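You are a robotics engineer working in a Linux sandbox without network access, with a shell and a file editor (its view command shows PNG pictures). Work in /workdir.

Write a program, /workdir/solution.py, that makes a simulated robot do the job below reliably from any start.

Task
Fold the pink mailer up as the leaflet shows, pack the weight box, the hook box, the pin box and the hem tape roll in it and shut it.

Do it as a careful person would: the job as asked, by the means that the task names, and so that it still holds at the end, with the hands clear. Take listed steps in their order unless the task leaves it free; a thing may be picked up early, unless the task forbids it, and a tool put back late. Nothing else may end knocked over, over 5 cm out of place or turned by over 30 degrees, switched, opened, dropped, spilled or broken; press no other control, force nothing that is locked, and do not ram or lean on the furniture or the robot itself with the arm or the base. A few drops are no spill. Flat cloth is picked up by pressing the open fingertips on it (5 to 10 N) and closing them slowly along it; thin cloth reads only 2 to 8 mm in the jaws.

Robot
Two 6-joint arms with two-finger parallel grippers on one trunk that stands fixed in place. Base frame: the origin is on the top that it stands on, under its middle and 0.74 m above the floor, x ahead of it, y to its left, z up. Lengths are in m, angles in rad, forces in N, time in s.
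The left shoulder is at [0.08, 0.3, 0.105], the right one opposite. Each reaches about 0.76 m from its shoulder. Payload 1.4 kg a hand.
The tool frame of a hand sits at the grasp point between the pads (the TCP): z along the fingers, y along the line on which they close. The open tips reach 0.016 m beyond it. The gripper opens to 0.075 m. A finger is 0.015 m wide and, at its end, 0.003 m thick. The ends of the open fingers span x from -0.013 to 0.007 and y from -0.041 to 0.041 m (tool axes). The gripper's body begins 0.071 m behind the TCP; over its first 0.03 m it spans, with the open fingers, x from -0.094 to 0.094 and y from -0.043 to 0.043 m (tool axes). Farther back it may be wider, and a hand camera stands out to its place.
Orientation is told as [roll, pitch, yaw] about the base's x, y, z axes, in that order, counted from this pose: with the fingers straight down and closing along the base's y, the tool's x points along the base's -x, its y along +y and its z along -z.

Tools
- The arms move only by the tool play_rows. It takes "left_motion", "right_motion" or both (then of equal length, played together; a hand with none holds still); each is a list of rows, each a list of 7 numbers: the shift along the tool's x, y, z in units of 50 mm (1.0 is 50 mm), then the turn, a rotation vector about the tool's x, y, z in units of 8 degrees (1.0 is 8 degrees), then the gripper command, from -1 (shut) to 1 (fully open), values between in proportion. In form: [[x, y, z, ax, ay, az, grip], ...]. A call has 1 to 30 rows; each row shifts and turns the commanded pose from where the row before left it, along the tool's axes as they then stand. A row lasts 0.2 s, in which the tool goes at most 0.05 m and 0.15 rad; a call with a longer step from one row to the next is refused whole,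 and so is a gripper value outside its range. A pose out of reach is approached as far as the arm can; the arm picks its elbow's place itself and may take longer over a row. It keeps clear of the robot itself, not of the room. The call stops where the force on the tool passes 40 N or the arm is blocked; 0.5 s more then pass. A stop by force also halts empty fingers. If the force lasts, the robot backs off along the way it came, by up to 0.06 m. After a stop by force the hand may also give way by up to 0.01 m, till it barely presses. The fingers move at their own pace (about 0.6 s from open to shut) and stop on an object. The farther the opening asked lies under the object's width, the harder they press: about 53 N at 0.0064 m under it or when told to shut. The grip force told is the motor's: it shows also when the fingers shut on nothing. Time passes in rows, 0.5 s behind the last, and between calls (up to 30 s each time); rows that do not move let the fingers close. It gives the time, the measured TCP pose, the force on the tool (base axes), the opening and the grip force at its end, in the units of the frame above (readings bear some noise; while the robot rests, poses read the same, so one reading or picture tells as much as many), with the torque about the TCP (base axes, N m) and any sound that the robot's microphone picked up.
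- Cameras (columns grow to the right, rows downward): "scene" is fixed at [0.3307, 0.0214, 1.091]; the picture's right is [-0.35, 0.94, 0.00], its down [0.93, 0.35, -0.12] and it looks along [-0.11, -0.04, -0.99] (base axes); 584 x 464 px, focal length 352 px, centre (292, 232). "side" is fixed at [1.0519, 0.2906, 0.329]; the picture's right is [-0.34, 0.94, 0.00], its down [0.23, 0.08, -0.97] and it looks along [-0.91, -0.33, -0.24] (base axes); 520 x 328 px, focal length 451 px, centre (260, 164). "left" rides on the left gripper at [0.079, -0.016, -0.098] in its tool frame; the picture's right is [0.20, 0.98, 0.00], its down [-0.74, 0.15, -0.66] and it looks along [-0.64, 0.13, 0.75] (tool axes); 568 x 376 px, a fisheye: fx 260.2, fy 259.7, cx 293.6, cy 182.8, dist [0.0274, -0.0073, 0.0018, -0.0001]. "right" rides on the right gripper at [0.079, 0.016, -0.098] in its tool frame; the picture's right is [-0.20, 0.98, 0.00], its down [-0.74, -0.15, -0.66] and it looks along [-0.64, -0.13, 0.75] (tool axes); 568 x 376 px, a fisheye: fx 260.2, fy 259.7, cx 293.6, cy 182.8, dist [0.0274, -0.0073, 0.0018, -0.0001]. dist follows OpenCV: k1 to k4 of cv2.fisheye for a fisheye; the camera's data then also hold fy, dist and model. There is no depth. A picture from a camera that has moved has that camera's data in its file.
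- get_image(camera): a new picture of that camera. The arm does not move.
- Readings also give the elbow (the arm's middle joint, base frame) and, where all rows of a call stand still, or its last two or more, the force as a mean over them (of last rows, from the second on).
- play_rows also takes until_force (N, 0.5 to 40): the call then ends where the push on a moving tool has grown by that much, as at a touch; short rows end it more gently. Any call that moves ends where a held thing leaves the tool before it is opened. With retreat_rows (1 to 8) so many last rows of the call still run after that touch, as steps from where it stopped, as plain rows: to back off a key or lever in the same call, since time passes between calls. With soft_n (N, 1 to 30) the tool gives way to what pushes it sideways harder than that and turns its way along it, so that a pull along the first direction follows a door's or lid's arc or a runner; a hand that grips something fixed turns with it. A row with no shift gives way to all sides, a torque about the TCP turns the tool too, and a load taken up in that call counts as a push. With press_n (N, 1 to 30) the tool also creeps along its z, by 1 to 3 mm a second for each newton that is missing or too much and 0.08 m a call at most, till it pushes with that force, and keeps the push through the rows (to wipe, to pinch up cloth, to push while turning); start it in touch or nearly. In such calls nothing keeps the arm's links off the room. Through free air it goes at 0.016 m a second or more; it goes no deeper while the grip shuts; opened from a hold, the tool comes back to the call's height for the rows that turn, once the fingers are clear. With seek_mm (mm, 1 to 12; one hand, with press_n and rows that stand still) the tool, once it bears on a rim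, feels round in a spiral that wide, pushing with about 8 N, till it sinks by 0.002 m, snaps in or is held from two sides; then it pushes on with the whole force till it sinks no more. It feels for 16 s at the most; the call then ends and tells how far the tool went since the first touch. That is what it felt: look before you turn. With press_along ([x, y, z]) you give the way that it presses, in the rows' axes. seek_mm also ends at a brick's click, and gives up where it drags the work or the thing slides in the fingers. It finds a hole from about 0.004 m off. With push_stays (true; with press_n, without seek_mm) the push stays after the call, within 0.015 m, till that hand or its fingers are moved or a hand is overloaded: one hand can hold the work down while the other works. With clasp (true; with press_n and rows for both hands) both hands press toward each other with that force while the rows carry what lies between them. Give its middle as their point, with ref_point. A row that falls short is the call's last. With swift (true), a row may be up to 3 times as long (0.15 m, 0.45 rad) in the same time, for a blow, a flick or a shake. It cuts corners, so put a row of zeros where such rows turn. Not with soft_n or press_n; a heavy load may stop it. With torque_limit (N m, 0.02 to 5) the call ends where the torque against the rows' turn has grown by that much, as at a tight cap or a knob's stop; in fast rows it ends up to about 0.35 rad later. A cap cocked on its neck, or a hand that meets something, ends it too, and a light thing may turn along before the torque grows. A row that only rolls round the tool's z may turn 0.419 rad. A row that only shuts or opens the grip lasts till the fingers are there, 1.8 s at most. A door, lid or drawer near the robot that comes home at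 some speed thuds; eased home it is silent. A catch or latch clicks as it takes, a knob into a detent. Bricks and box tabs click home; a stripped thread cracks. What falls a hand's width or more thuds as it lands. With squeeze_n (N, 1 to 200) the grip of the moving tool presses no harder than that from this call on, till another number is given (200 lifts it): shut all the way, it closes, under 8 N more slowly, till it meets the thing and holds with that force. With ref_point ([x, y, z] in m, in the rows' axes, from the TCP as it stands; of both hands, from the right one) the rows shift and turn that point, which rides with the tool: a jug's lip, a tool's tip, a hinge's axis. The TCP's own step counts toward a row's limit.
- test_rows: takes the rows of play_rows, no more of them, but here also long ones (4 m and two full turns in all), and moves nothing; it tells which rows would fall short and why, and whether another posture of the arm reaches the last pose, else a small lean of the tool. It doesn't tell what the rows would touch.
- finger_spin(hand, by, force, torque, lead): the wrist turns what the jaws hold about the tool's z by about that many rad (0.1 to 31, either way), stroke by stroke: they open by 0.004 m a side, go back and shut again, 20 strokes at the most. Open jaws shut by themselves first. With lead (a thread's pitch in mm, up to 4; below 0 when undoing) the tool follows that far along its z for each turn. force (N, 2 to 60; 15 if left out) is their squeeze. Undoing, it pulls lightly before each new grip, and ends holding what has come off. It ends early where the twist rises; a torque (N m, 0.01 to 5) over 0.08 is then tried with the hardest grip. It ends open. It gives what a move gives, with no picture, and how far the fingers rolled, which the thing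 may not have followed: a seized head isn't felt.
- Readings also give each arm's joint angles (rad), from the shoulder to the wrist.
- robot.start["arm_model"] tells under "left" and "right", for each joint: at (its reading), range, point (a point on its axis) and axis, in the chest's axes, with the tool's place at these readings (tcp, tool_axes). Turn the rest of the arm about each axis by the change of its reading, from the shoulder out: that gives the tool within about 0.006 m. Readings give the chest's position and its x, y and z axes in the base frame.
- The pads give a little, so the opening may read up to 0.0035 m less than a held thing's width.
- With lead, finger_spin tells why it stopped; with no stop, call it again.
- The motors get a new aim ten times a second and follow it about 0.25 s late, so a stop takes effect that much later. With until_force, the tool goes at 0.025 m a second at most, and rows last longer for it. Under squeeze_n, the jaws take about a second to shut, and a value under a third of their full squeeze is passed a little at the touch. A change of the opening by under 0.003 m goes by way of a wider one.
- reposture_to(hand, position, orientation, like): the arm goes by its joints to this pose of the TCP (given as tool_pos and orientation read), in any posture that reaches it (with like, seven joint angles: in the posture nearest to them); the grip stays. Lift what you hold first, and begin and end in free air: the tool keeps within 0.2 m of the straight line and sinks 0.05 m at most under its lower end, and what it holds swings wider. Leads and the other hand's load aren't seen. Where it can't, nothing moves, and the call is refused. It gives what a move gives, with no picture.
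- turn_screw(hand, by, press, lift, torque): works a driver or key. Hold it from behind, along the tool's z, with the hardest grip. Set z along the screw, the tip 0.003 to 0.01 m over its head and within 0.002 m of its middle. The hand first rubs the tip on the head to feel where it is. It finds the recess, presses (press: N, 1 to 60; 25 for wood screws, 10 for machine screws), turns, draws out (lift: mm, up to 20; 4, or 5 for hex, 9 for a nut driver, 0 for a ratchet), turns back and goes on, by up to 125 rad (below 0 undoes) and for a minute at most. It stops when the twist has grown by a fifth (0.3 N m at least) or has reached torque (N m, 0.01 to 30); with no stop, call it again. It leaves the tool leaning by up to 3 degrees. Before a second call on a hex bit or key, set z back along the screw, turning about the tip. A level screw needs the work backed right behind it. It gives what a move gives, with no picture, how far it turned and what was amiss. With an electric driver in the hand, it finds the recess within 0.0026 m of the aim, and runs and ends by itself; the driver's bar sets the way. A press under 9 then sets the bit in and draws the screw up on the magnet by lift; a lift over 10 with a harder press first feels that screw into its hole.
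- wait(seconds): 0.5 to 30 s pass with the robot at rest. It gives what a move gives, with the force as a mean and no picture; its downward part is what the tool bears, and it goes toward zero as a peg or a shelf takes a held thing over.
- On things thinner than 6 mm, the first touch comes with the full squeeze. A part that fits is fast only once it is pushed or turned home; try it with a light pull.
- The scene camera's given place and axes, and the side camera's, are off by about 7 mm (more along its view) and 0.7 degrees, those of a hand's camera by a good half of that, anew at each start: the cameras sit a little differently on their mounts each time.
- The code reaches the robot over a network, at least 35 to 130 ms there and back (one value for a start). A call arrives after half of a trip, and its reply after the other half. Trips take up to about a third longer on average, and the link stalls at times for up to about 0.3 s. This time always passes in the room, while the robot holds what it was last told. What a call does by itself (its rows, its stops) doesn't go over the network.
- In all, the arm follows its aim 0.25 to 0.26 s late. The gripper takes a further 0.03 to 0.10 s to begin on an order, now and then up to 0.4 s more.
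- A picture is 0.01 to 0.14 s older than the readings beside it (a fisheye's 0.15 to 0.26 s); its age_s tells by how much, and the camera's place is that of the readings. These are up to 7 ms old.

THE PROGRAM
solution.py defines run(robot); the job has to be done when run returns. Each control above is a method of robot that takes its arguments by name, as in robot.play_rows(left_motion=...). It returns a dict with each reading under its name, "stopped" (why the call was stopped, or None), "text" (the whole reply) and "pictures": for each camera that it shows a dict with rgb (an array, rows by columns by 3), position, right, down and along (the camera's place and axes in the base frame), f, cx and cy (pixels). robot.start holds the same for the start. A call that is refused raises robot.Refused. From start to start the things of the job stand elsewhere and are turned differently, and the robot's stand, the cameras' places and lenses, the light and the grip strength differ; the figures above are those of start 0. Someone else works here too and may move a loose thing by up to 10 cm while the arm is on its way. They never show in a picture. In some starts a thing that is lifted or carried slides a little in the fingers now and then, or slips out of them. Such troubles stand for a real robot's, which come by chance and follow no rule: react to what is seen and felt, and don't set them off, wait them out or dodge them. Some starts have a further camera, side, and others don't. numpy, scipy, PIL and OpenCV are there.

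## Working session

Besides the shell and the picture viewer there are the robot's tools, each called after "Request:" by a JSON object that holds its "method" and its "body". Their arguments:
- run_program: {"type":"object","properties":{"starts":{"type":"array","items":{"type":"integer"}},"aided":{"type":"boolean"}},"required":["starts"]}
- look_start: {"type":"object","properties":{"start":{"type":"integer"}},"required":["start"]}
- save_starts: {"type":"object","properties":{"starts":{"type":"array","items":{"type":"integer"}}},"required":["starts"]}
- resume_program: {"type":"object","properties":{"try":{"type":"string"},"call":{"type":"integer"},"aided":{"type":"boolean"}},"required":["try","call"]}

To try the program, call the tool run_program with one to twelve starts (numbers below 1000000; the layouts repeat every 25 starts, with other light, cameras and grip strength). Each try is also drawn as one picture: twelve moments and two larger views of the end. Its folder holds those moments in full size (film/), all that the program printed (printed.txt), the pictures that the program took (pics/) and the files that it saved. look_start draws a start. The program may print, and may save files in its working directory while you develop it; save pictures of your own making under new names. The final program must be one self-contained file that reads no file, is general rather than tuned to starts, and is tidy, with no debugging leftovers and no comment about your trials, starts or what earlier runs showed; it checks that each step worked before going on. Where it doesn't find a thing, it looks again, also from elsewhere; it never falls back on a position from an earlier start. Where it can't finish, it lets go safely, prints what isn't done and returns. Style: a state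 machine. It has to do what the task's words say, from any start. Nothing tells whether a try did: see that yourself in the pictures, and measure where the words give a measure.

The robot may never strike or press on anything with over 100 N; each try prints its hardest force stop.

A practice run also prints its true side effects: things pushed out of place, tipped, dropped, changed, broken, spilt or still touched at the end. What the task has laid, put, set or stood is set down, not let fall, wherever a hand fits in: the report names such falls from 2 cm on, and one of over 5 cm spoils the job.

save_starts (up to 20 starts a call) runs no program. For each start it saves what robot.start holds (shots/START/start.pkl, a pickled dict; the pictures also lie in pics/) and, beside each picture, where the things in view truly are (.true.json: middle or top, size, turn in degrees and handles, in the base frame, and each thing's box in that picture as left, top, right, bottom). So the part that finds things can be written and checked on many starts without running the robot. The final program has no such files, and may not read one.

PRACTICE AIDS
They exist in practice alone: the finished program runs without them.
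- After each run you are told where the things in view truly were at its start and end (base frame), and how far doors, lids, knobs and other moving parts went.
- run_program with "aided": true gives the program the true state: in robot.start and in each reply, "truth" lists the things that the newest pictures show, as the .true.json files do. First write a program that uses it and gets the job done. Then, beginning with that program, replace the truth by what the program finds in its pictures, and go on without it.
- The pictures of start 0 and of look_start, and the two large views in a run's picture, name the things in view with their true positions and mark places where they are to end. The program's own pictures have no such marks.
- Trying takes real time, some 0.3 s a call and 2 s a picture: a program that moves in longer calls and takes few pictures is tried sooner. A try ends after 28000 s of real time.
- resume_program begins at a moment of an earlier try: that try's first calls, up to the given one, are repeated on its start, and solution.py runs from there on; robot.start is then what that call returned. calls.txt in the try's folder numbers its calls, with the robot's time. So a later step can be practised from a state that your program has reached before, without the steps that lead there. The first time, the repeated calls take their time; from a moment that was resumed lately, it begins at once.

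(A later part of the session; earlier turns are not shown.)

```bash
cd /workdir/src; wc -l *.py
```

```text
   102 a_geometry.py
    10 ang.py
   148 b_arm.py
   135 c_mailer.py
   259 d_motion.py
   353 d_sight.py
   140 d_things.py
    67 dev_job.py
    67 dev_rig.py
   128 e_plan.py
   302 f_job.py
    49 fake.py
   703 g_job.py
     9 lg.py
    18 lib.py
    14 pv.py
    13 t.py
     7 t1.py
    13 t10.py
    27 t2.py
     8 t3.py
    30 t4.py
    35 t5.py
    31 t6.py
    11 t7.py
    13 t8.py
    13 t9.py
    27 te.py
    15 tl.py
    70 v0.py
     9 v1.py
    29 v2.py
    36 v3.py
     4 v4.py
    27 v5.py
    22 x1.py
    17 x2.py
    20 x3.py
     2 x4.py
     2 x5.py
     4 x6.py
     4 x7.py
  2993 total
```

```bash
cd /workdir/src; cat f_job.py
```

```text
# ---------------------------------------------------------------- the folds, in the mailer's frame

BALANCE = vec(0, 50, 0)
FRICTION = 0.6
PIN = 7.0
WINGS = ('left lid wing', 'right lid wing')

# Rolling in a side flap. Each stage gives the box's roll, the back wall's angle, the outer wall's angle, the angle
# of the two creases beyond it and the leading finger's place on the inner wall (along, depth); then either the
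# hand's tilt and gap, or how far up the outer wall the trailing finger bears.
FLAP_STAGES = [
    (10, 91, -4, 0, 92, 30, 55, 0, 0),
    (10, 91, -4, 0, 90, -22, 55, 0, 0),
    (10, 91, -4, 0, 50, -21, 55, 0, 0),
    (0, 72, 12, 6, 48, -9, 55, 0, 0),
    (0, 72, 33, 14, 46, -3, 55, 0, 0),
    (0, 72, 50, 26, 45, -2, 55, 20, 0),
    (0, 72, 52, 40, 45, -2, 55, 58, 0),
    (0, 76, 68, 44, 45, -2, 0, 0, 38),
    (0, 91, 90, 46, 45, -2, 0, 0, 40),
    (0, 90, 90, 60, 45, -2, 0, 0, 42),
    (0, 89, 90, 71, 51, -2, 0, 0, 27),
    (0, 89, 90, 76, 60, -2, 0, 0, 14),
]
HALF_ROLLED = 6


def flap_parts(end):
    return [f'{end} {part}' for part in ('outer wall', 'wall top', 'inner wall')]


def end_parts(end):
    return flap_parts(end) + [f'{end} front ear', f'{end} back ear']


class Grip:
    """A pinch on a standing panel: the hand's pose in the mailer's frame once the creases are at the angles."""

    def __init__(self, panel, angles, pose):
        self.panel, self.angles, self.pose = panel, angles, pose
        self.wide = 62.0 if 'tuck' in panel else 40.0

    def found(self, mailer):
        """The hand's pose for taking hold of the panel as it stands; a wall or flap turns to the fingers by itself."""
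        wanted = Mailer(Frame(), self.angles).panel_frames()[self.panel]
        pose = mailer.panel_frames()[self.panel] @ wanted.inverse() @ self.pose
        return pose if 'ear' in self.panel else Frame(mailer.frame.R @ self.pose.R, pose.p)


def front_grips(angle):
    """Grips on the front wall; a positive tilt leans the hand toward the nearer end."""
    hinge = Frame(about(EX, 90 - angle), (0, -HALF_WIDTH, 0))
    return [Grip('front wall', {'front wall': angle}, hinge @ at_tip(lean(180 * (x > 0), tilt, camera), vec(x, 0, 36)))
            for x in (-50, 50) for tilt in (-30, -15, 0, 15, 30) for camera in (0, 180)]


def ear_grips(end):
    ear = f'{end} back ear'
    return [Grip(ear, {'back wall': 91, ear: 90}, at_tip(lean(90, tilt, -90), vec(END[end] * EAR_HINGE, 20, 26)))
            for tilt in (15, 25, 35)]


def end_grips(end):
    wall = f'{end} outer wall'
    return [Grip(wall, {wall: 90}, at_tip(lean(90, tilt, camera), vec(END[end] * 94.5, y, 32)))
            for y in (-25, 0, 25) for tilt in (-15, 0, 15, 30) for camera in (-90, 90)]


FRONT_GRIPS = front_grips(86)
STEEP_GRIPS = front_grips(102)
EAR_GRIPS = {end: ear_grips(end) for end in SIDES}
END_GRIPS = {end: end_grips(end) for end in SIDES}


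def hand_stage(side, poses, blocks, gap, push=(0, 0, 0)):
    return Stage(side, np.array([pose.R for pose in poses]), np.array([pose(TIP) for pose in poses]), blocks, gap, push)


def held_panels(grip):
    return end_parts(grip.panel.split()[0]) if 'outer' in grip.panel else [grip.panel] + ['lid'] * ('tuck' in grip.panel)


def gripping(side, grips, shape):
    """The grips as one stage."""
    return hand_stage(side, [grip.pose for grip in grips], shape.folded(grips[0].angles).blocks(held_panels(grips[0])), 20.0)


def finding(side, grips, shape, push=(0, 0, 0)):
    """The grips on the panel as it stands, as one stage."""
    return hand_stage(side, [grip.found(shape) for grip in grips], shape.blocks(held_panels(grips[0])), 20.0, push)


def riding(side, shape, panel, point, force=None, blocks=()):
    """The fingertips at a place on the flat blank, carried along by a panel; force is added to what the crease needs."""
    part, frame = PANELS[panel], shape.panel_frames()[panel]
    if force is not None:
        force += crease_torque(panel, shape.angles[panel]) / ((point - part.hinge) @ part.outward)
    return pointing(side, frame(point), shape.blocks() + list(blocks), frame.R[:, 2] * (force or 0))


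def wall_stages(shape, wall):
    """Stages that get under a wall, push it over and down, and let it spring back; and what the holder keeps clear of.

    The way in under the back wall is at the lid's far corner, and from there down behind the rising lid.
    """
    back = wall == 'back wall'

    def raised(angles):
        return shape.folded(angles) if angles[wall] > shape.angles[wall] - 10 else shape

    def bent(angle):
        """The lid bends back where it meets the holding hand."""
        return shape.folded({wall: angle, 'lid': -1.25 * max(0, angle - 103) * back})

    def behind(angle, depth, pushing=True):
        force = back * np.interp(angle, (60, 100, 130), (1, 2, 7)) if pushing else None
        return riding('right', bent(angle), wall, vec(48, 113 * PANELS[wall].outward[1], depth), force)

    if back:
        path = [(0, 0, 112, 285, 25), (0, 0, 106, 280, -20), (0, 0, 74, 254, -22), (18, 12, 72, 246, -12),
                (34, 18, 68, 215, -12), (48, 12, 60, 170, -12)]
        entry = [riding('right', raised({wall: angle, 'lid': lid}), 'lid', vec(*point)) for angle, lid, *point in path]
    else:
        path = [(0, 48, -150, 25), (0, 48, -146, -20), (0, 48, -121, -24), (30, 48, -114, -14)]
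        entry = [riding('right', raised({wall: angle}), wall, vec(*point)) for angle, *point in path]
    stops = [(65, -5), (90, -5), (115, -3), (133, -3), (138, -4)] + [(144, -4), (149, -4)] * (not back)
    over = [behind(*stop) for stop in stops]
    away = [behind(*stop, False) for stop in ((stops[-1][0] - 15, -9), (105, -9), (80, -35))]
    if back:
        leaning = [block for angle in (55, 75) for block in shape.folded({wall: angle, 'lid': -22}).blocks()]
        away[1:] = [behind(90, -16, False), pointing('right', vec(150, 112, 30), leaning)]
    clear = bent(110).blocks() + bent(stops[-1][0]).blocks(('lid', 'tuck flap') + WINGS)
    return entry + over + away, pressing('left', vec(45, -13, CARD) if back else vec(35, 22, CARD), clear, -EZ * 10)


def ear_stages(shape, ear, peak=153):
    """Stages that lead the fingertips down behind an ear and round its crease, low enough not to tip its wall."""
    x, y = PANELS[ear].outward[0], PANELS[PANELS[ear].parent].outward[1]
    side, start = ear.split()[0], shape.angles[ear]
    wings = [block for tipped in (-8, 5, 18)
             for block in shape.folded({'back wall': min(95, shape.angles['back wall'] + tipped)}).halo(WINGS, 10)]

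    def behind(angle, depth, height, force=None):
        point = vec(x * 136, y * (HALF_WIDTH + height), depth)
        return riding(side, shape.folded({ear: angle}), ear, point, force, wings)

    entry = shape.panel_frames()[ear](vec(x * 136, y * (HALF_WIDTH + 25), -22))
    if start < 0:
        along = vec(x * (EAR_HINGE + 40 * cosd(start)), y * (HALF_WIDTH + 25), 57 * sind(start) - 24)
        entry = shape.panel_frames()[PANELS[ear].parent](along)
    first = max(start + 15, 0)
    angles = np.linspace(first, peak, int((peak - first) / 22) + 2)
    pushes = [behind(angle, -5, np.interp(angle, (70, 120), (15, 32)), 0) for angle in angles]
    return ([pointing(side, entry, shape.blocks() + wings + shape.halo([ear], 8))] + pushes
            + [behind(peak - 20, -7, 50), behind(peak - 40, -7, 80)])


def rolled(end, roll):
    """The mailer's frame with one end raised, the other end's crease staying on the table."""
    pivot, R = vec(-END[end] * HALF_LENGTH, 0, 0), about(EY, -END[end] * roll)
    return Frame(R, pivot - R @ pivot)


def flap_stages(shape, side, first):
    """Stages that lift a side flap, stand its outer wall up with one finger and roll its inner wall in with the other."""
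    (outer, top, inner), end, stages = flap_parts(side), END[side], []
    ways = [(y, sway, camera) for y in (-12, 0, 12) for sway in (-36, -24, -12, 0, 12, 24, 36) for camera in (-90, 90)]
    ys, sways, _ = np.array(ways).T
    for roll, back, wall, curl, along, depth, tilt, gap, height in FLAP_STAGES:
        state = shape.moved(rolled(side, roll)).folded({'back wall': back if first else 89, outer: wall, top: curl, inner: curl})
        frames = state.panel_frames()
        leading = frames[inner](vec(end * (INNER_HINGE + along), 0, depth))
        force = crease_torque(inner, curl) / along
        push = frames[inner].R[:, 2] * force
        if height:
            span = leading - frames[outer](vec(end * (HALF_LENGTH + height), 0, -2))
            tilt, gap = np.degrees(np.arctan2(span[2], -end * span[0])), np.linalg.norm(span) - 4
            torque = crease_torque(outer, wall) - force * (along + 65 * cosd(2 * curl))
            push = push + frames[outer].R[:, 2] * max(0, torque) / (height if wall < 90 else 62) - EZ * np.interp(curl, (46, 60), (0, 3.5))
        axes = np.array([lean(90 + 90 * end, tilt, camera) @ about(EY, sway) for _, sway, camera in ways])
        tips = leading + vec(end * cosd(tilt), 0, -sind(tilt)) * (gap / 2 + 2) + axes[:, :, 2] * 3 + ys[:, None] * EY
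        blocks = state.blocks(end_parts(side)) + state.halo(WINGS + ('lid',), 15)
        stages.append(Stage(side, axes, tips, blocks, gap, push, (sways / 35) ** 2 + ((ys - 12) / 8) ** 2))
    return stages


# ---------------------------------------------------------------- packing

OVER = Frame(p=EZ * 78)


def placing_stages(side, notion, place, blocks):
    """The notion's grips with it held over a place, and standing there."""
    return [hand_stage(side, [raised @ place @ grip for grip in notion.grips()], blocks, notion.width) for raised in (OVER, Frame())]


def carrying_stages(side, start, goal, load, gap, blocks):
    """Stages from one hand pose to another that keep a load (points in the tool's frame) low and clear of things."""
    outward, heights = np.mgrid[-160:161:20, 45:215:14].reshape(2, -1)
    stages = []
    for q in np.linspace(joints_of(side, start), joints_of(side, goal), int(np.linalg.norm(goal.p - start.p) / 28) + 3)[1:-1]:
        pose = tool_frame(side, q)
        tips = pose(TIP) * [1, 1, 0] + np.outer(outward, vec(np.cos(q[0]), np.sin(q[0]), 0)) + np.outer(heights, EZ)
        gaps = block_gaps(tips[:, None] + (load - TIP) @ pose.R.T, 0, blocks)
        stages.append(Stage(side, np.array([pose.R] * len(tips)), tips, blocks, gap, bias=shortfall(gaps, 16, 2) + (heights / 70) ** 2))
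    first, last = (hand_stage(side, [pose], [], gap) for pose in (start, goal))
    return [first] + stages + [last]


def sweep_stages(side, shape):
    """The open fingers go down in front of the first two boxes and push them to the back."""
    return [hand_stage(side, [at_tip(lean(90, tilt, -90), vec(0, y, z)) for tilt in (6, 12, 18, 24, 30)], shape.blocks(), 70)
            for y, z in ((-42, 90), (-40, 13), (11, 13), (-5, 13), (-25, 90))]


# ---------------------------------------------------------------- shutting, in the mailer's frame

def tuck_pinches(side, slants, places):
    """Hand poses on the flat blank that pinch the tuck flap, coming from its free edge or slanting in from the side."""
    flat = [np.column_stack([np.cross(closing, -EY), closing, -EY]) for closing in (EZ, -EZ)]
    return [at_tip(about(EZ, -END[side] * slant) @ R, vec(END[side] * x, TUCK_HINGE + y, CARD / 2))
            for slant in slants for R in flat for x, y in places]


def tuck_grips(side):
    upright = {'back wall': 89, 'lid': 0, 'tuck flap': 0}
    frame = Mailer(Frame(), upright).panel_frames()['tuck flap']
    return [Grip('tuck flap', upright, frame @ pose) for pose in tuck_pinches(side, (15, 30, 45, 60), [(-25, 18), (0, 18)])]


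TUCK_GRIPS = {side: tuck_grips(side) for side in SIDES}


def wing_angles(first, peak=146):
    return np.linspace(first + 10, peak, max(1, int((peak - first) / 22) + 1))


def wing_stages(shape, side):
    """Stages that lead the fingertips round a lid wing's crease from behind, and let it spring back."""
    wing = f'{side} lid wing'

    def behind(angle, depth, force=None):
        return riding(side, shape.folded({wing: angle}), wing, 
                      vec(END[side] * np.interp(angle, (10, 35, 100), (124, 129, 123)), 203, depth), force)

    first = shape.angles[wing]
    pushes = [behind(angle, -4, 0) for angle in wing_angles(first)]
    return [behind(first, -26)] + pushes + [behind(126, -8), behind(105, -9), behind(80, -30)]


CREASED = {'lid': 12, 'tuck flap': 52}
TUCK_STOPS = [(-5, 0), (-10, 25), (-14, 50), (-14, 75), (-14, 100), (8, 78), (26, 60), (42, 48), (16, 52)]


def tuck_stages(shape, side):
    """The lid's and the tuck flap's angles while a pinch creases the flap, then draws the lid and its wings down."""
    pinches, stages = tuck_pinches(side, (15, 30, 45, 60, 75), [(x, 26) for x in (0, 25, 50)]), []
    for lid, tuck in TUCK_STOPS:
        state = shape.folded({'lid': lid, 'tuck flap': tuck})
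        frame = state.panel_frames()['tuck flap']
        stages.append(hand_stage(side, [frame @ pinch for pinch in pinches], state.blocks(['tuck flap']), 3.0, -EZ * 2))
    return stages + [hand_stage(side, [frame @ Frame(p=EY * 46) @ pinch for pinch in pinches], state.blocks(['tuck flap']), 36.0)]


# Shutting with one open hand: the front finger bears the tuck flap down and bends it in, the rear finger joins in to
# lower the lid and then presses it home alone. Each stage gives the lid's and the flap's angle, and then either the
# hand's tilt and gap or how far the rear finger stays off the lid.
LOWERING = [(30, 66, 0, 62), (43, 74, 0, 62)]
TUCKING = [(47, 92, 9), (51, 107, 6), (55, 115, 0), (64, 114, -1), (72, 112, -1)]
HOMING = [(75, 102, 17, 50), (79, 98, 6, 60), (85, 93, 3, 64), (92, 89, 0, 64)]


def shut_stages(shape, side):
    ways, stages = [(sway, camera) for sway in (-36, -24, -12, 0, 12, 24, 36) for camera in (0, 180)], []
    first = shape.angles['lid'], shape.angles['tuck flap'] + 3, 0, 62
    for row in [first] * 2 + [row for row in LOWERING if row[0] > first[0] + 8] + TUCKING + HOMING:
        lid, tuck, *hand = row
        state = shape.folded({'lid': lid, 'tuck flap': tuck})
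        frames = state.panel_frames()
        front = frames['tuck flap'](vec(0, TUCK_HINGE + 37, 1))
        rear = frames['lid'](vec(0, TUCK_HINGE - 37, -hand[0] if row in TUCKING else 1))
        if row in TUCKING:
            hand = np.degrees(np.arctan2(*(rear - front)[:0:-1])), np.linalg.norm(rear - front)
        tilt, gap = hand
        half = vec(0, cosd(tilt), sind(tilt)) * gap / 2
        tips = (rear - half if row in HOMING else front + half) + EZ * 24 * (not stages)
        if row in HOMING:
            push = -EZ * np.interp(lid, (76, 92), (2, 7))
        else:
            push = frames['tuck flap'].R[:, 2] * 0.065 * np.clip(tuck - 52, 0, 50) - EZ * (lid > 52)
        axes = np.array([lean(90, tilt, camera) @ about(EY, sway) for sway, camera in ways])
        blocks = state.blocks(('lid', 'tuck flap', 'front wall') + WINGS)
        stages.append(Stage(side, axes, tips, blocks, gap, push, np.array([(sway / 24) ** 2 for sway, _ in ways])))
    return stages


def backstop_stages(shape, side):
    """Stages that set the fingertips behind the back wall."""
    blocks = [block for lid in (36, 72) for block in shape.folded({'lid': lid}).moved(Frame(p=-EY * 7)).blocks()]
    return [pointing(side, vec(0, HALF_WIDTH + away, 48), blocks, -EY * force) for away, force in ((26, 0), (-1, 4))]
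```

```bash
cd /workdir/src; sed -n 1,380p g_job.py
```

```text
# ---------------------------------------------------------------- the job

WATCH_POSE = {side: Frame(lean(60 * m, 40, -100 * m), (340, -290 * m, 200)) for side, m in MIRROR.items()}
REGRIP = 60.0
DWELL = 8.0


class Job:
    def __init__(self, robot):
        self.rig = Rig(robot)
        self.eyes = Eyes(self.rig)
        self.mailer = self.edge = self.tray = self.hold = None
        self.folding, self.fixed = {}, {}
        self.notions, self.packed, self.locked = {}, [], []
        self.last_held = None
        self.swept, self.placed_for = False, None

    @property
    def shape(self):
        return self.mailer.moved(Frame())

    @property
    def room(self):
        return [(self.edge, vec(-2000, 0, -100), vec(2000, 2000, 0)), self.tray] + FEET

    def angle(self, crease):
        return self.mailer.angles[crease]

    def go(self, side, pose, gap=0.0):
        self.eyes.inform_arm(side)
        self.rig.travel(side, pose, gap, self.room + self.mailer.blocks())

    def park(self, side):
        if np.linalg.norm(self.rig.told[side].pose.p - WATCH_POSE[side].p) > 5:
            self.go(side, WATCH_POSE[side], self.rig.told[side].gap)

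    def withdraw(self, side, distance=40.0):
        told = self.rig.told[side]
        self.rig.move(side, [Aim(told.pose, told.gap), Aim(backed(side, told.pose, distance), told.gap, 20)])

    def stroke(self, stages, alike=False):
        """The way through the stages from where the mailer lies, clear of the other arm as it stands."""
        stroke = Stroke(self.rig, stages, self.mailer.frame, self.room, self.rig.balls(OTHER[stages[0].side]), alike)
        print('   stroke', stroke.side, round(stroke.cost), stroke.note)
        return stroke

    def refer(self, side, aims, panel='floor'):
        """Look with a hand's camera, and return its aims carried along to where a panel is now seen."""
        before = self.mailer.panel_frames()[panel]
        self.look(side)
        change = self.mailer.panel_frames()[panel] @ before.inverse()
        if max(np.linalg.norm(change(aim.pose.p) - aim.pose.p) for aim in aims) > 30:
            raise Trouble('the mailer has moved')
        return [aim.moved(change) for aim in aims]

    def enter(self, side, aims, panel='floor'):
        """Bring a hand to the first aim of a stroke; returns the aims as the hand's camera corrects them from there."""
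        self.go(side, aims[0].pose, aims[0].gap)
        return self.refer(side, aims, panel)

    def press(self, side, aims):
        """Set the shut fingertips down at the first of some aims and bear on the card; returns the corrected aims."""
        _, *aims = self.enter(side, [Aim(Frame(p=EZ * 21) @ aims[0].pose, 0)] + aims)
        down = Frame(p=-EZ * 8) @ aims[0].pose
        self.rig.move(side, [Aim(down, 0, SLOW), Aim(down, 0, SLOW, aims[0].push[2] * EZ)])
        return aims

    # ---- looking

    def viewpoints(self, side, count=6):
        """Hand poses, as unlike each other as may be, from which the camera sees much of the blank."""
        random, rim = self.rig.random, card_rims(self.mailer)
        axes = ANY_AXES[random.integers(len(ANY_AXES), size=2500)]
        places = random.uniform((140, -200, 80), (400, 200, 180), (len(axes), 3))
        joints, room = solve_joints(side, axes, places)
        joints = joints[room > 0.25]
        things, robot = self.rig.clearance(side, joints, FULL_GAP, self.room, self.rig.balls(OTHER[side]))
        joints = joints[(things > 55) & (robot > 65)]
        showing = np.array([self.eyes.showing(side, tool_frame(side, q), rim) for q in joints])
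        joints = joints[showing > np.percentile(showing, 60)] * vec(2, 1, 1, 1, 1, 0.7)
        chosen = [self.rig.joints(side) * vec(2, 1, 1, 1, 1, 0.7)]
        for _ in range(count):
            chosen.append(joints[np.linalg.norm(joints[:, None] - chosen, axis=2).min(1).argmax()])
        return [tool_frame(side, q / vec(2, 1, 1, 1, 1, 0.7)) for q in sorted(chosen[1:], key=lambda q: q[5])]

    def survey(self):
        """Find the blank, learn from it how the cameras and joints err, and then find the table's edge and the tray."""
        scenes, views = [self.eyes.take('scene')], []
        found = self.eyes.search(scenes[0], Mailer(Frame()), range(0, 360, 8))
        self.mailer = self.eyes.fit(scenes, [found], np.r_[12, 12, 5, [0] * len(CREASES)])
        self.edge = find_edge(scenes, self.mailer.frame)
        self.tray = Frame(), vec(-800, -800, 0), vec(800, 800, 26)
        for side in SIDES:
            for number, pose in enumerate(self.viewpoints(side)):
                self.rig.travel(side, pose, FULL_GAP, self.room, 40)
                self.rig.rest()
                views.append(self.eyes.take(side))
                if side == 'left' and number % 2:
                    scenes.append(self.eyes.take('scene'))
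            self.rig.travel(side, WATCH_POSE[side], FULL_GAP, self.room, 40)
        self.mailer = self.eyes.calibrate(scenes[:1] + views, self.mailer)
        for scene in scenes[1:]:
            scene.place = scenes[0].place
        self.edge = find_edge(scenes, self.mailer.frame)
        self.tray = find_tray(scenes), -np.r_[TRAY_SIZE, 0] / 2, np.r_[TRAY_SIZE, 52] / 2
        for name in NOTIONS:
            self.spot(name, scenes, self.tray[0].p, 150)

    def look(self, *hands, shift=8.0, loose=()):
        """Bring what is known of the mailer up to date, with the scene camera and those of both hands or of one.

        A fold that was under way may have come off wholly, in part or not at all. `loose` creases may have sprung back.
        """
        known, folding, self.folding = self.mailer.folded(self.fixed), self.folding, {}
        guesses = [known.folded({name: share * angle + (1 - share) * known.angles[name] for name, angle in folding.items()})
                   for share in ((1, 0.5, 0) if folding else (1,))]
        doubts = [20 if name in folding or name in loose else 1.2 if name in self.fixed else 5 if abs(known.angles[name]) > 10 else 3
                  for name in CREASES]
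        pictures = [self.eyes.take(camera) for camera in ('scene',) + (hands or SIDES)]
        self.mailer = self.eyes.track(pictures, guesses, np.r_[shift, shift, shift / 2.5, doubts])
        for picture in pictures[1:]:
            self.eyes.inform_arm(picture.camera, self.eyes.stray(picture))

    def inside(self, point):
        """Whether a point lies over the box's floor."""
        return (np.abs(self.mailer.frame.local(point)[:2]) < (HALF_LENGTH, HALF_WIDTH)).all()

    def standing(self, point):
        """The point dropped onto what is under it."""
        on_tray = (np.abs(self.tray[0].local(point)[:2]) < self.tray[2][:2]).all()
        return np.r_[point[:2], TRAY_FLOOR if on_tray else CARD if self.inside(point) else 0]

    def spot(self, name, pictures, near, reach):
        """Note where a thing stands, if the pictures show it within reach of a point."""
        frame = NOTIONS[name].find(pictures, self.standing(near), reach)
        if frame is not None and self.standing(frame.p)[2] != frame.p[2]:
            frame = NOTIONS[name].find(pictures, self.standing(frame.p), 20)
        if frame is not None:
            self.notions[name] = frame
        return frame is not None

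    def hunt(self, name, side):
        """Look for a thing with a hand's camera and with the scene's, from one place after another."""
        tray, box = self.tray[0].p, self.mailer.frame.p
        for place in [self.last_held] * (self.last_held is not None) + [tray, (tray + box) / 2, box]:
            away = place - BASE[side]
            heading, reach = np.degrees(np.arctan2(away[1], away[0])), np.clip(np.linalg.norm(away) - 110, 220, 370)
            self.go(side, Frame(lean(heading, 12, heading + 180), BASE[side] + unit(away) * reach + EZ * 175), FULL_GAP)
            if self.spot(name, [self.eyes.take(side)], place, 170) or self.spot(name, [self.eyes.take('scene')], place, 330):
                return
        raise Trouble(f'the {name} is not to be seen')

    # ---- where to work

    def crowding(self, centres, yaw, packing=False):
        """How badly the mailer would fit at each centre: clear of the tray and the robot, and safe on the table.

        For `packing`, a hand needs room over the tray, and a lane between the lid and its arm's foot.
        """
        turned, shape = Frame.flat(0, 0, yaw), self.shape
        points = turned(shape.rim_points()) + centres[:, None]
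        raised = points[:, points[0, :, 2] > 6]
        robot = np.minimum(np.linalg.norm(raised[..., :2], axis=-1).min(1) - POST_RADIUS, block_gaps(raised, 0, FEET))
        tray = block_gaps(points * [1, 1, not packing], 35 * packing, [self.tray])
        inside = np.min([self.edge.local(centres + turned(point))[:, 1] - least
                         for point, least in ((vec(0, -20, 0), 36), (shape.balance(), 32), (vec(0, HALF_WIDTH, 0), 4))], 0)
        lane = np.linalg.norm((centres + turned(vec(-137, 110, 0)) - BASE['left']), axis=1) if packing else np.inf
        return shortfall(robot, 28, 3) + shortfall(tray, 14, 2.5 + 2 * packing) + shortfall(inside, 0, 2) + shortfall(lane, 320, 7)

    def station(self, usual, tasks, packing=False):
        """The place, near the usual one, where the hands have most room; and the strokes of the first task there.

        A task is the worker's stages, whether it takes the same choice in each, and the holder's stages.
        """
        here = self.mailer.frame
        grid = np.mgrid[-100:101:20, -160:161:20, 0:1].reshape(3, -1).T + vec(*usual[:2], 0)
        yaws = usual[2] + np.arange(-60, 61, 15)
        places = np.vstack([[*here.p[:2], usual[2] + wrap(here.yaw - usual[2])]] + [grid + EZ * yaw for yaw in yaws])
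        priors = np.hstack([self.crowding(here.p[None], here.yaw, packing) / 2] + [self.crowding(grid, yaw, packing) for yaw in yaws])
        priors[1:] += 8 + (((places[1:] - usual) / vec(35, 45, 15)) ** 2).sum(1)
        hopes, best = priors.copy(), (np.inf,)
        for tried in range(120):
            k = hopes.argmin()
            if best[0] < hopes[k] + 15 * len(tasks) + 8 * max(0, tried - 40):
                break
            frame, strokes = Frame.flat(*places[k]) if k else here, []
            try:
                for stages, alike, holding in tasks:
                    strokes.append(Stroke(self.rig, stages, frame, self.room, None, alike))
                    if holding and priors[k] + strokes[-1].cost < best[0]:
                        strokes.append(Stroke(self.rig, holding, frame, self.room, strokes[-1].balls(), True))
                cost = sum(stroke.cost for stroke in strokes)
            except Trouble:
                cost = np.inf
            best = min(best, (priors[k] + cost, frame, strokes), key=lambda choice: choice[0])
            near = np.maximum(0, 1 - np.linalg.norm((places - places[k]) / vec(70, 70, 35), axis=1))
            hopes = np.maximum(hopes, priors + min(cost, 150) * near)
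            hopes[k] = np.inf
        if best[0] > 500:
            raise Trouble('there is no room for the hands')
        print('   station', tried, round(best[0]), best[1].p[:2], round(best[1].yaw % 360), [round(s.cost) for s in best[2]])
        return best[1], *best[2][:2]

    def way_to(self, goal):
        """Places through which the mailer can slide and turn to a goal."""
        start = self.mailer.frame
        if goal is start:
            return [start]
        sweep = (goal.yaw - start.yaw + 120) % 360 - 120
        count = int(max(abs(sweep) / 15, np.linalg.norm(goal.p - start.p) / 40)) + 2
        yaws = start.yaw + np.linspace(0, sweep, count)[1:-1]
        grid = np.mgrid[-140:141:10, -140:141:10, 0:1].reshape(3, -1).T + goal.p
        grid = grid[self.edge.local(grid)[:, 1] > 34]
        costs = [self.crowding(grid, yaw) + ((grid - goal.p) ** 2).sum(1) / 120 ** 2 for yaw in yaws]
        chain, cost = cheapest_chain([start.p[None]] + [grid] * len(yaws) + [goal.p[None]], [np.zeros(1)] + costs + [np.zeros(1)], 1 / 25)
        print('   way', round(cost))
        return [start] + [Frame.flat(*grid[k, :2], yaw) for k, yaw in zip(chain[1:], yaws)] + [goal]

    # ---- holding and carrying

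    def take_hold(self, side, grip):
        """Pinch a panel and bring it to the grip's slope."""
        pose = grip.found(self.mailer)
        _, aim = self.enter(side, [Aim(backed(side, pose, 48), grip.wide), Aim(pose, grip.wide, 12)], grip.panel)
        pose = at_tip(pose.R, aim.pose(TIP))
        self.rig.move(side, [Aim(pose, grip.wide, 12)] + [Aim(pose, gap) for gap in (grip.wide - 15, 20, 10, 0, 0)])
        self.hold = (side, grip)
        if 'ear' not in grip.panel:
            self.rig.move(side, [Aim(self.mailer.frame @ grip.pose, 0, 6)])
        if self.rig.gap(side) < 1:
            raise Trouble(f'the fingers missed the {grip.panel}')
        if 'ear' not in grip.panel:
            self.mailer = self.mailer.folded(grip.angles)
        self.look(shift=12)

    def carry(self, frames):
        side = self.hold[0]
        held = self.mailer.frame.inverse() @ self.rig.told[side].pose
        raised = [Aim(Frame(p=EZ * 2) @ frame @ held, 0, 18) for frame in frames]
        self.rig.move(side, raised + [Aim(frames[-1] @ held, 0)])
        self.mailer = self.mailer.moved(frames[-1])

    def let_go(self):
        if self.hold:
            (side, grip), self.hold = self.hold, None
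            pose = self.rig.told[side].pose
            self.rig.move(side, [Aim(pose, 0)] + [Aim(pose, 40)] * 3 + [Aim(backed(side, pose, 50), 40, 20)])
            self.look(loose=[grip.panel, 'lid'] if 'tuck' in grip.panel else [grip.panel] * (grip.panel not in self.fixed))

    def legs(self, grips, frames, last_side, others):
        """Holds and the stretches of the way that they carry, with few changes of grip.

        The last hold may be asked to be a given hand's, and to keep clear of the other arm's postures.
        """
        holds = [(side, grip) for side in SIDES for grip in grips]
        stages = [gripping(side, grips, self.shape) for side in SIDES]
        costs = [np.hstack([stage.rate(self.rig, frame, self.room)[1] for stage in stages]) for frame in frames]
        ahead = np.hstack([stage.rate(self.rig, frames[-1], self.room, others)[1] + (0 if last_side in (stage.side, None) else np.inf)
                           for stage in stages])
        choices = []
        for cost in costs[::-1]:
            best = (ahead + cost).argmin()
            changed = REGRIP + ahead[best] + cost[best]
            choices.insert(0, (best, changed < ahead))
            ahead = cost + np.minimum(changed, ahead)
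        now, legs = holds.index(self.hold) if self.hold in holds else None, []
        for frame, (best, change) in zip(frames, choices):
            if legs:
                legs[-1][1].append(frame)
            if now is None or change[now]:
                now = best
            if not legs or legs[-1][0] != holds[now]:
                legs.append((holds[now], [frame]))
        print('   legs', np.round(ahead.min()), [(s, describe(g.pose.R), g.pose(TIP).round().tolist(), len(f)) for (s, g), f in legs])
        return legs

    def bring(self, grips, goal, last_side=None, others=None):
        """Slide and turn the mailer to a goal, and keep hold of it."""
        for hold, stretch in self.legs(grips, self.way_to(goal), last_side, others):
            if hold != self.hold:
                self.let_go()
                self.park(OTHER[hold[0]])
                self.take_hold(*hold)
            if len(stretch) > 1:
                self.park(OTHER[hold[0]])
                self.carry(stretch)
                self.look(shift=15)

    # ---- the folds

    def drag_to_edge(self):
        """Slide the blank till the front wall juts out over the table's edge."""
        here, base = self.edge.local(self.mailer.frame.p), self.edge.local(BASE['right'])
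        goal = self.edge(vec(max(here[0], base[0] + 207), HALF_WIDTH + 8, 0))
        for attempt in range(4):
            frame = self.mailer.frame
            shift = frame.local(goal)
            if np.linalg.norm(shift) < 9:
                return
            points = BALANCE + unit(shift) * 60 + EZ * CARD + np.outer((0, 1), shift)
            push = unit(shift) * 10 * FRICTION - EZ * 7
            first, last = self.press('left', self.stroke([pressing('left', point, self.shape.blocks(), push) for point in points]).aims)
            way, gone = frame.R @ unit(shift), 0.0
            while (goal - self.mailer.frame.p) @ way > 4 and self.mailer.frame.local(first.pose(TIP) + way * gone)[1] > -58:
                stride = min(40, 1.3 * (goal - self.mailer.frame.p) @ way + 3)
                gone += stride
                R = between(first.pose, last.pose, min(1, gone / np.linalg.norm(shift))).R
                self.rig.move('left', [Aim(self.rig.told['left'].pose, 0, push=first.push),
                                       Aim(at_tip(R, first.pose(TIP) + way * gone - EZ * 8), 0, 6, first.push)])
                self.mailer = self.mailer.moved(Frame(p=way * 0.75 * stride) @ self.mailer.frame)
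                self.look('right', shift=12)
            self.rig.move('left', [Aim(self.rig.told['left'].pose, 0, push=-EZ * 3)])
            self.withdraw('left', 30)
            self.look()
        raise Trouble('the blank does not slide to the edge')

    def fold_wall(self, wall):
        """The left hand pins the floor while the right hand pushes the wall over, then presses it down to set it."""
        stages, holding = wall_stages(self.shape, wall)
        self.park('right')
        work = Stroke(self.rig, stages, self.mailer.frame, self.room)
        hold = Stroke(self.rig, [holding], self.mailer.frame, self.room, work.balls(slice(4, -3)))
        print('   press', round(hold.cost), hold.note)
        self.press('left', hold.aims)
        aims = self.enter('right', self.stroke(stages).aims)
        self.folding = {wall: 70, 'lid': -28} if wall == 'back wall' else {wall: 90, 'left front ear': -35, 'right front ear': -35}
        self.run('right', aims[1:-3])
        self.rig.rest(DWELL)
        self.run('right', aims[-3:])
        self.withdraw('left', 70)
        self.look()

    def raise_front_wall(self):
        self.drag_to_edge()
        self.fold_wall('front wall')

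    def raise_back_wall(self):
        stages, holding = wall_stages(self.shape, 'back wall')
        goal, *_ = self.station(vec(215, -75, 230), [(stages, False, [holding])])
        self.bring(FRONT_GRIPS + STEEP_GRIPS, goal)
        self.let_go()
        self.fold_wall('back wall')

    def fold_ear(self, ear, usual):
        side = ear.split()[0]
        goal, work, _ = self.station(usual, [(ear_stages(self.shape, ear), False, [gripping(OTHER[side], FRONT_GRIPS, self.shape)])])
        self.bring(FRONT_GRIPS, goal, OTHER[side], work.balls())
        aims = self.enter(side, self.stroke(ear_stages(self.shape, ear)).aims, PANELS[ear].parent)
        self.folding = {ear: 86}
        self.run(side, aims[1:-2])
        self.rig.rest(2)
        self.run(side, aims[-2:])
        self.look(loose=[PANELS[ear].parent])

    def hold_for_flap(self, side, usual):
        """Hold the box by its far end where a side flap can be rolled in.

        Returns what gives the holder's aim as it rolls the box, leans the back wall to lift its ear over the flap,
        and stands that wall straight.
        """
        holder = OTHER[side]
        first = holder not in self.locked
        grips = EAR_GRIPS[holder] if first else END_GRIPS[holder]
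        straight = self.shape.folded({'back wall': 91})
        holds = [finding(holder, grips, state, -EZ * PIN) for state in (straight, straight.moved(rolled(side, 10)))]
        goal, work, hold = self.station(usual, [(flap_stages(self.shape.folded(grips[0].angles), side, first), False, holds)])
        if first and goal is not self.mailer.frame:
            self.bring(FRONT_GRIPS, goal)
            goal = self.mailer.frame
        self.bring([grips[hold.chain[0]]] if first else grips, goal, holder, work.balls())
        mailer, panel = self.mailer, self.hold[1].panel
        held = mailer.panel_frames()[panel].inverse() @ self.rig.told[holder].pose

        def holding(roll, back):
            pose = mailer.folded({'back wall': back}).moved(mailer.frame @ rolled(side, roll)).panel_frames()[panel] @ held
            return Aim(pose, 0, STEADY, -EZ * (PIN if back > 90 else 4 if back < 80 else back - 87))

        return holding
```

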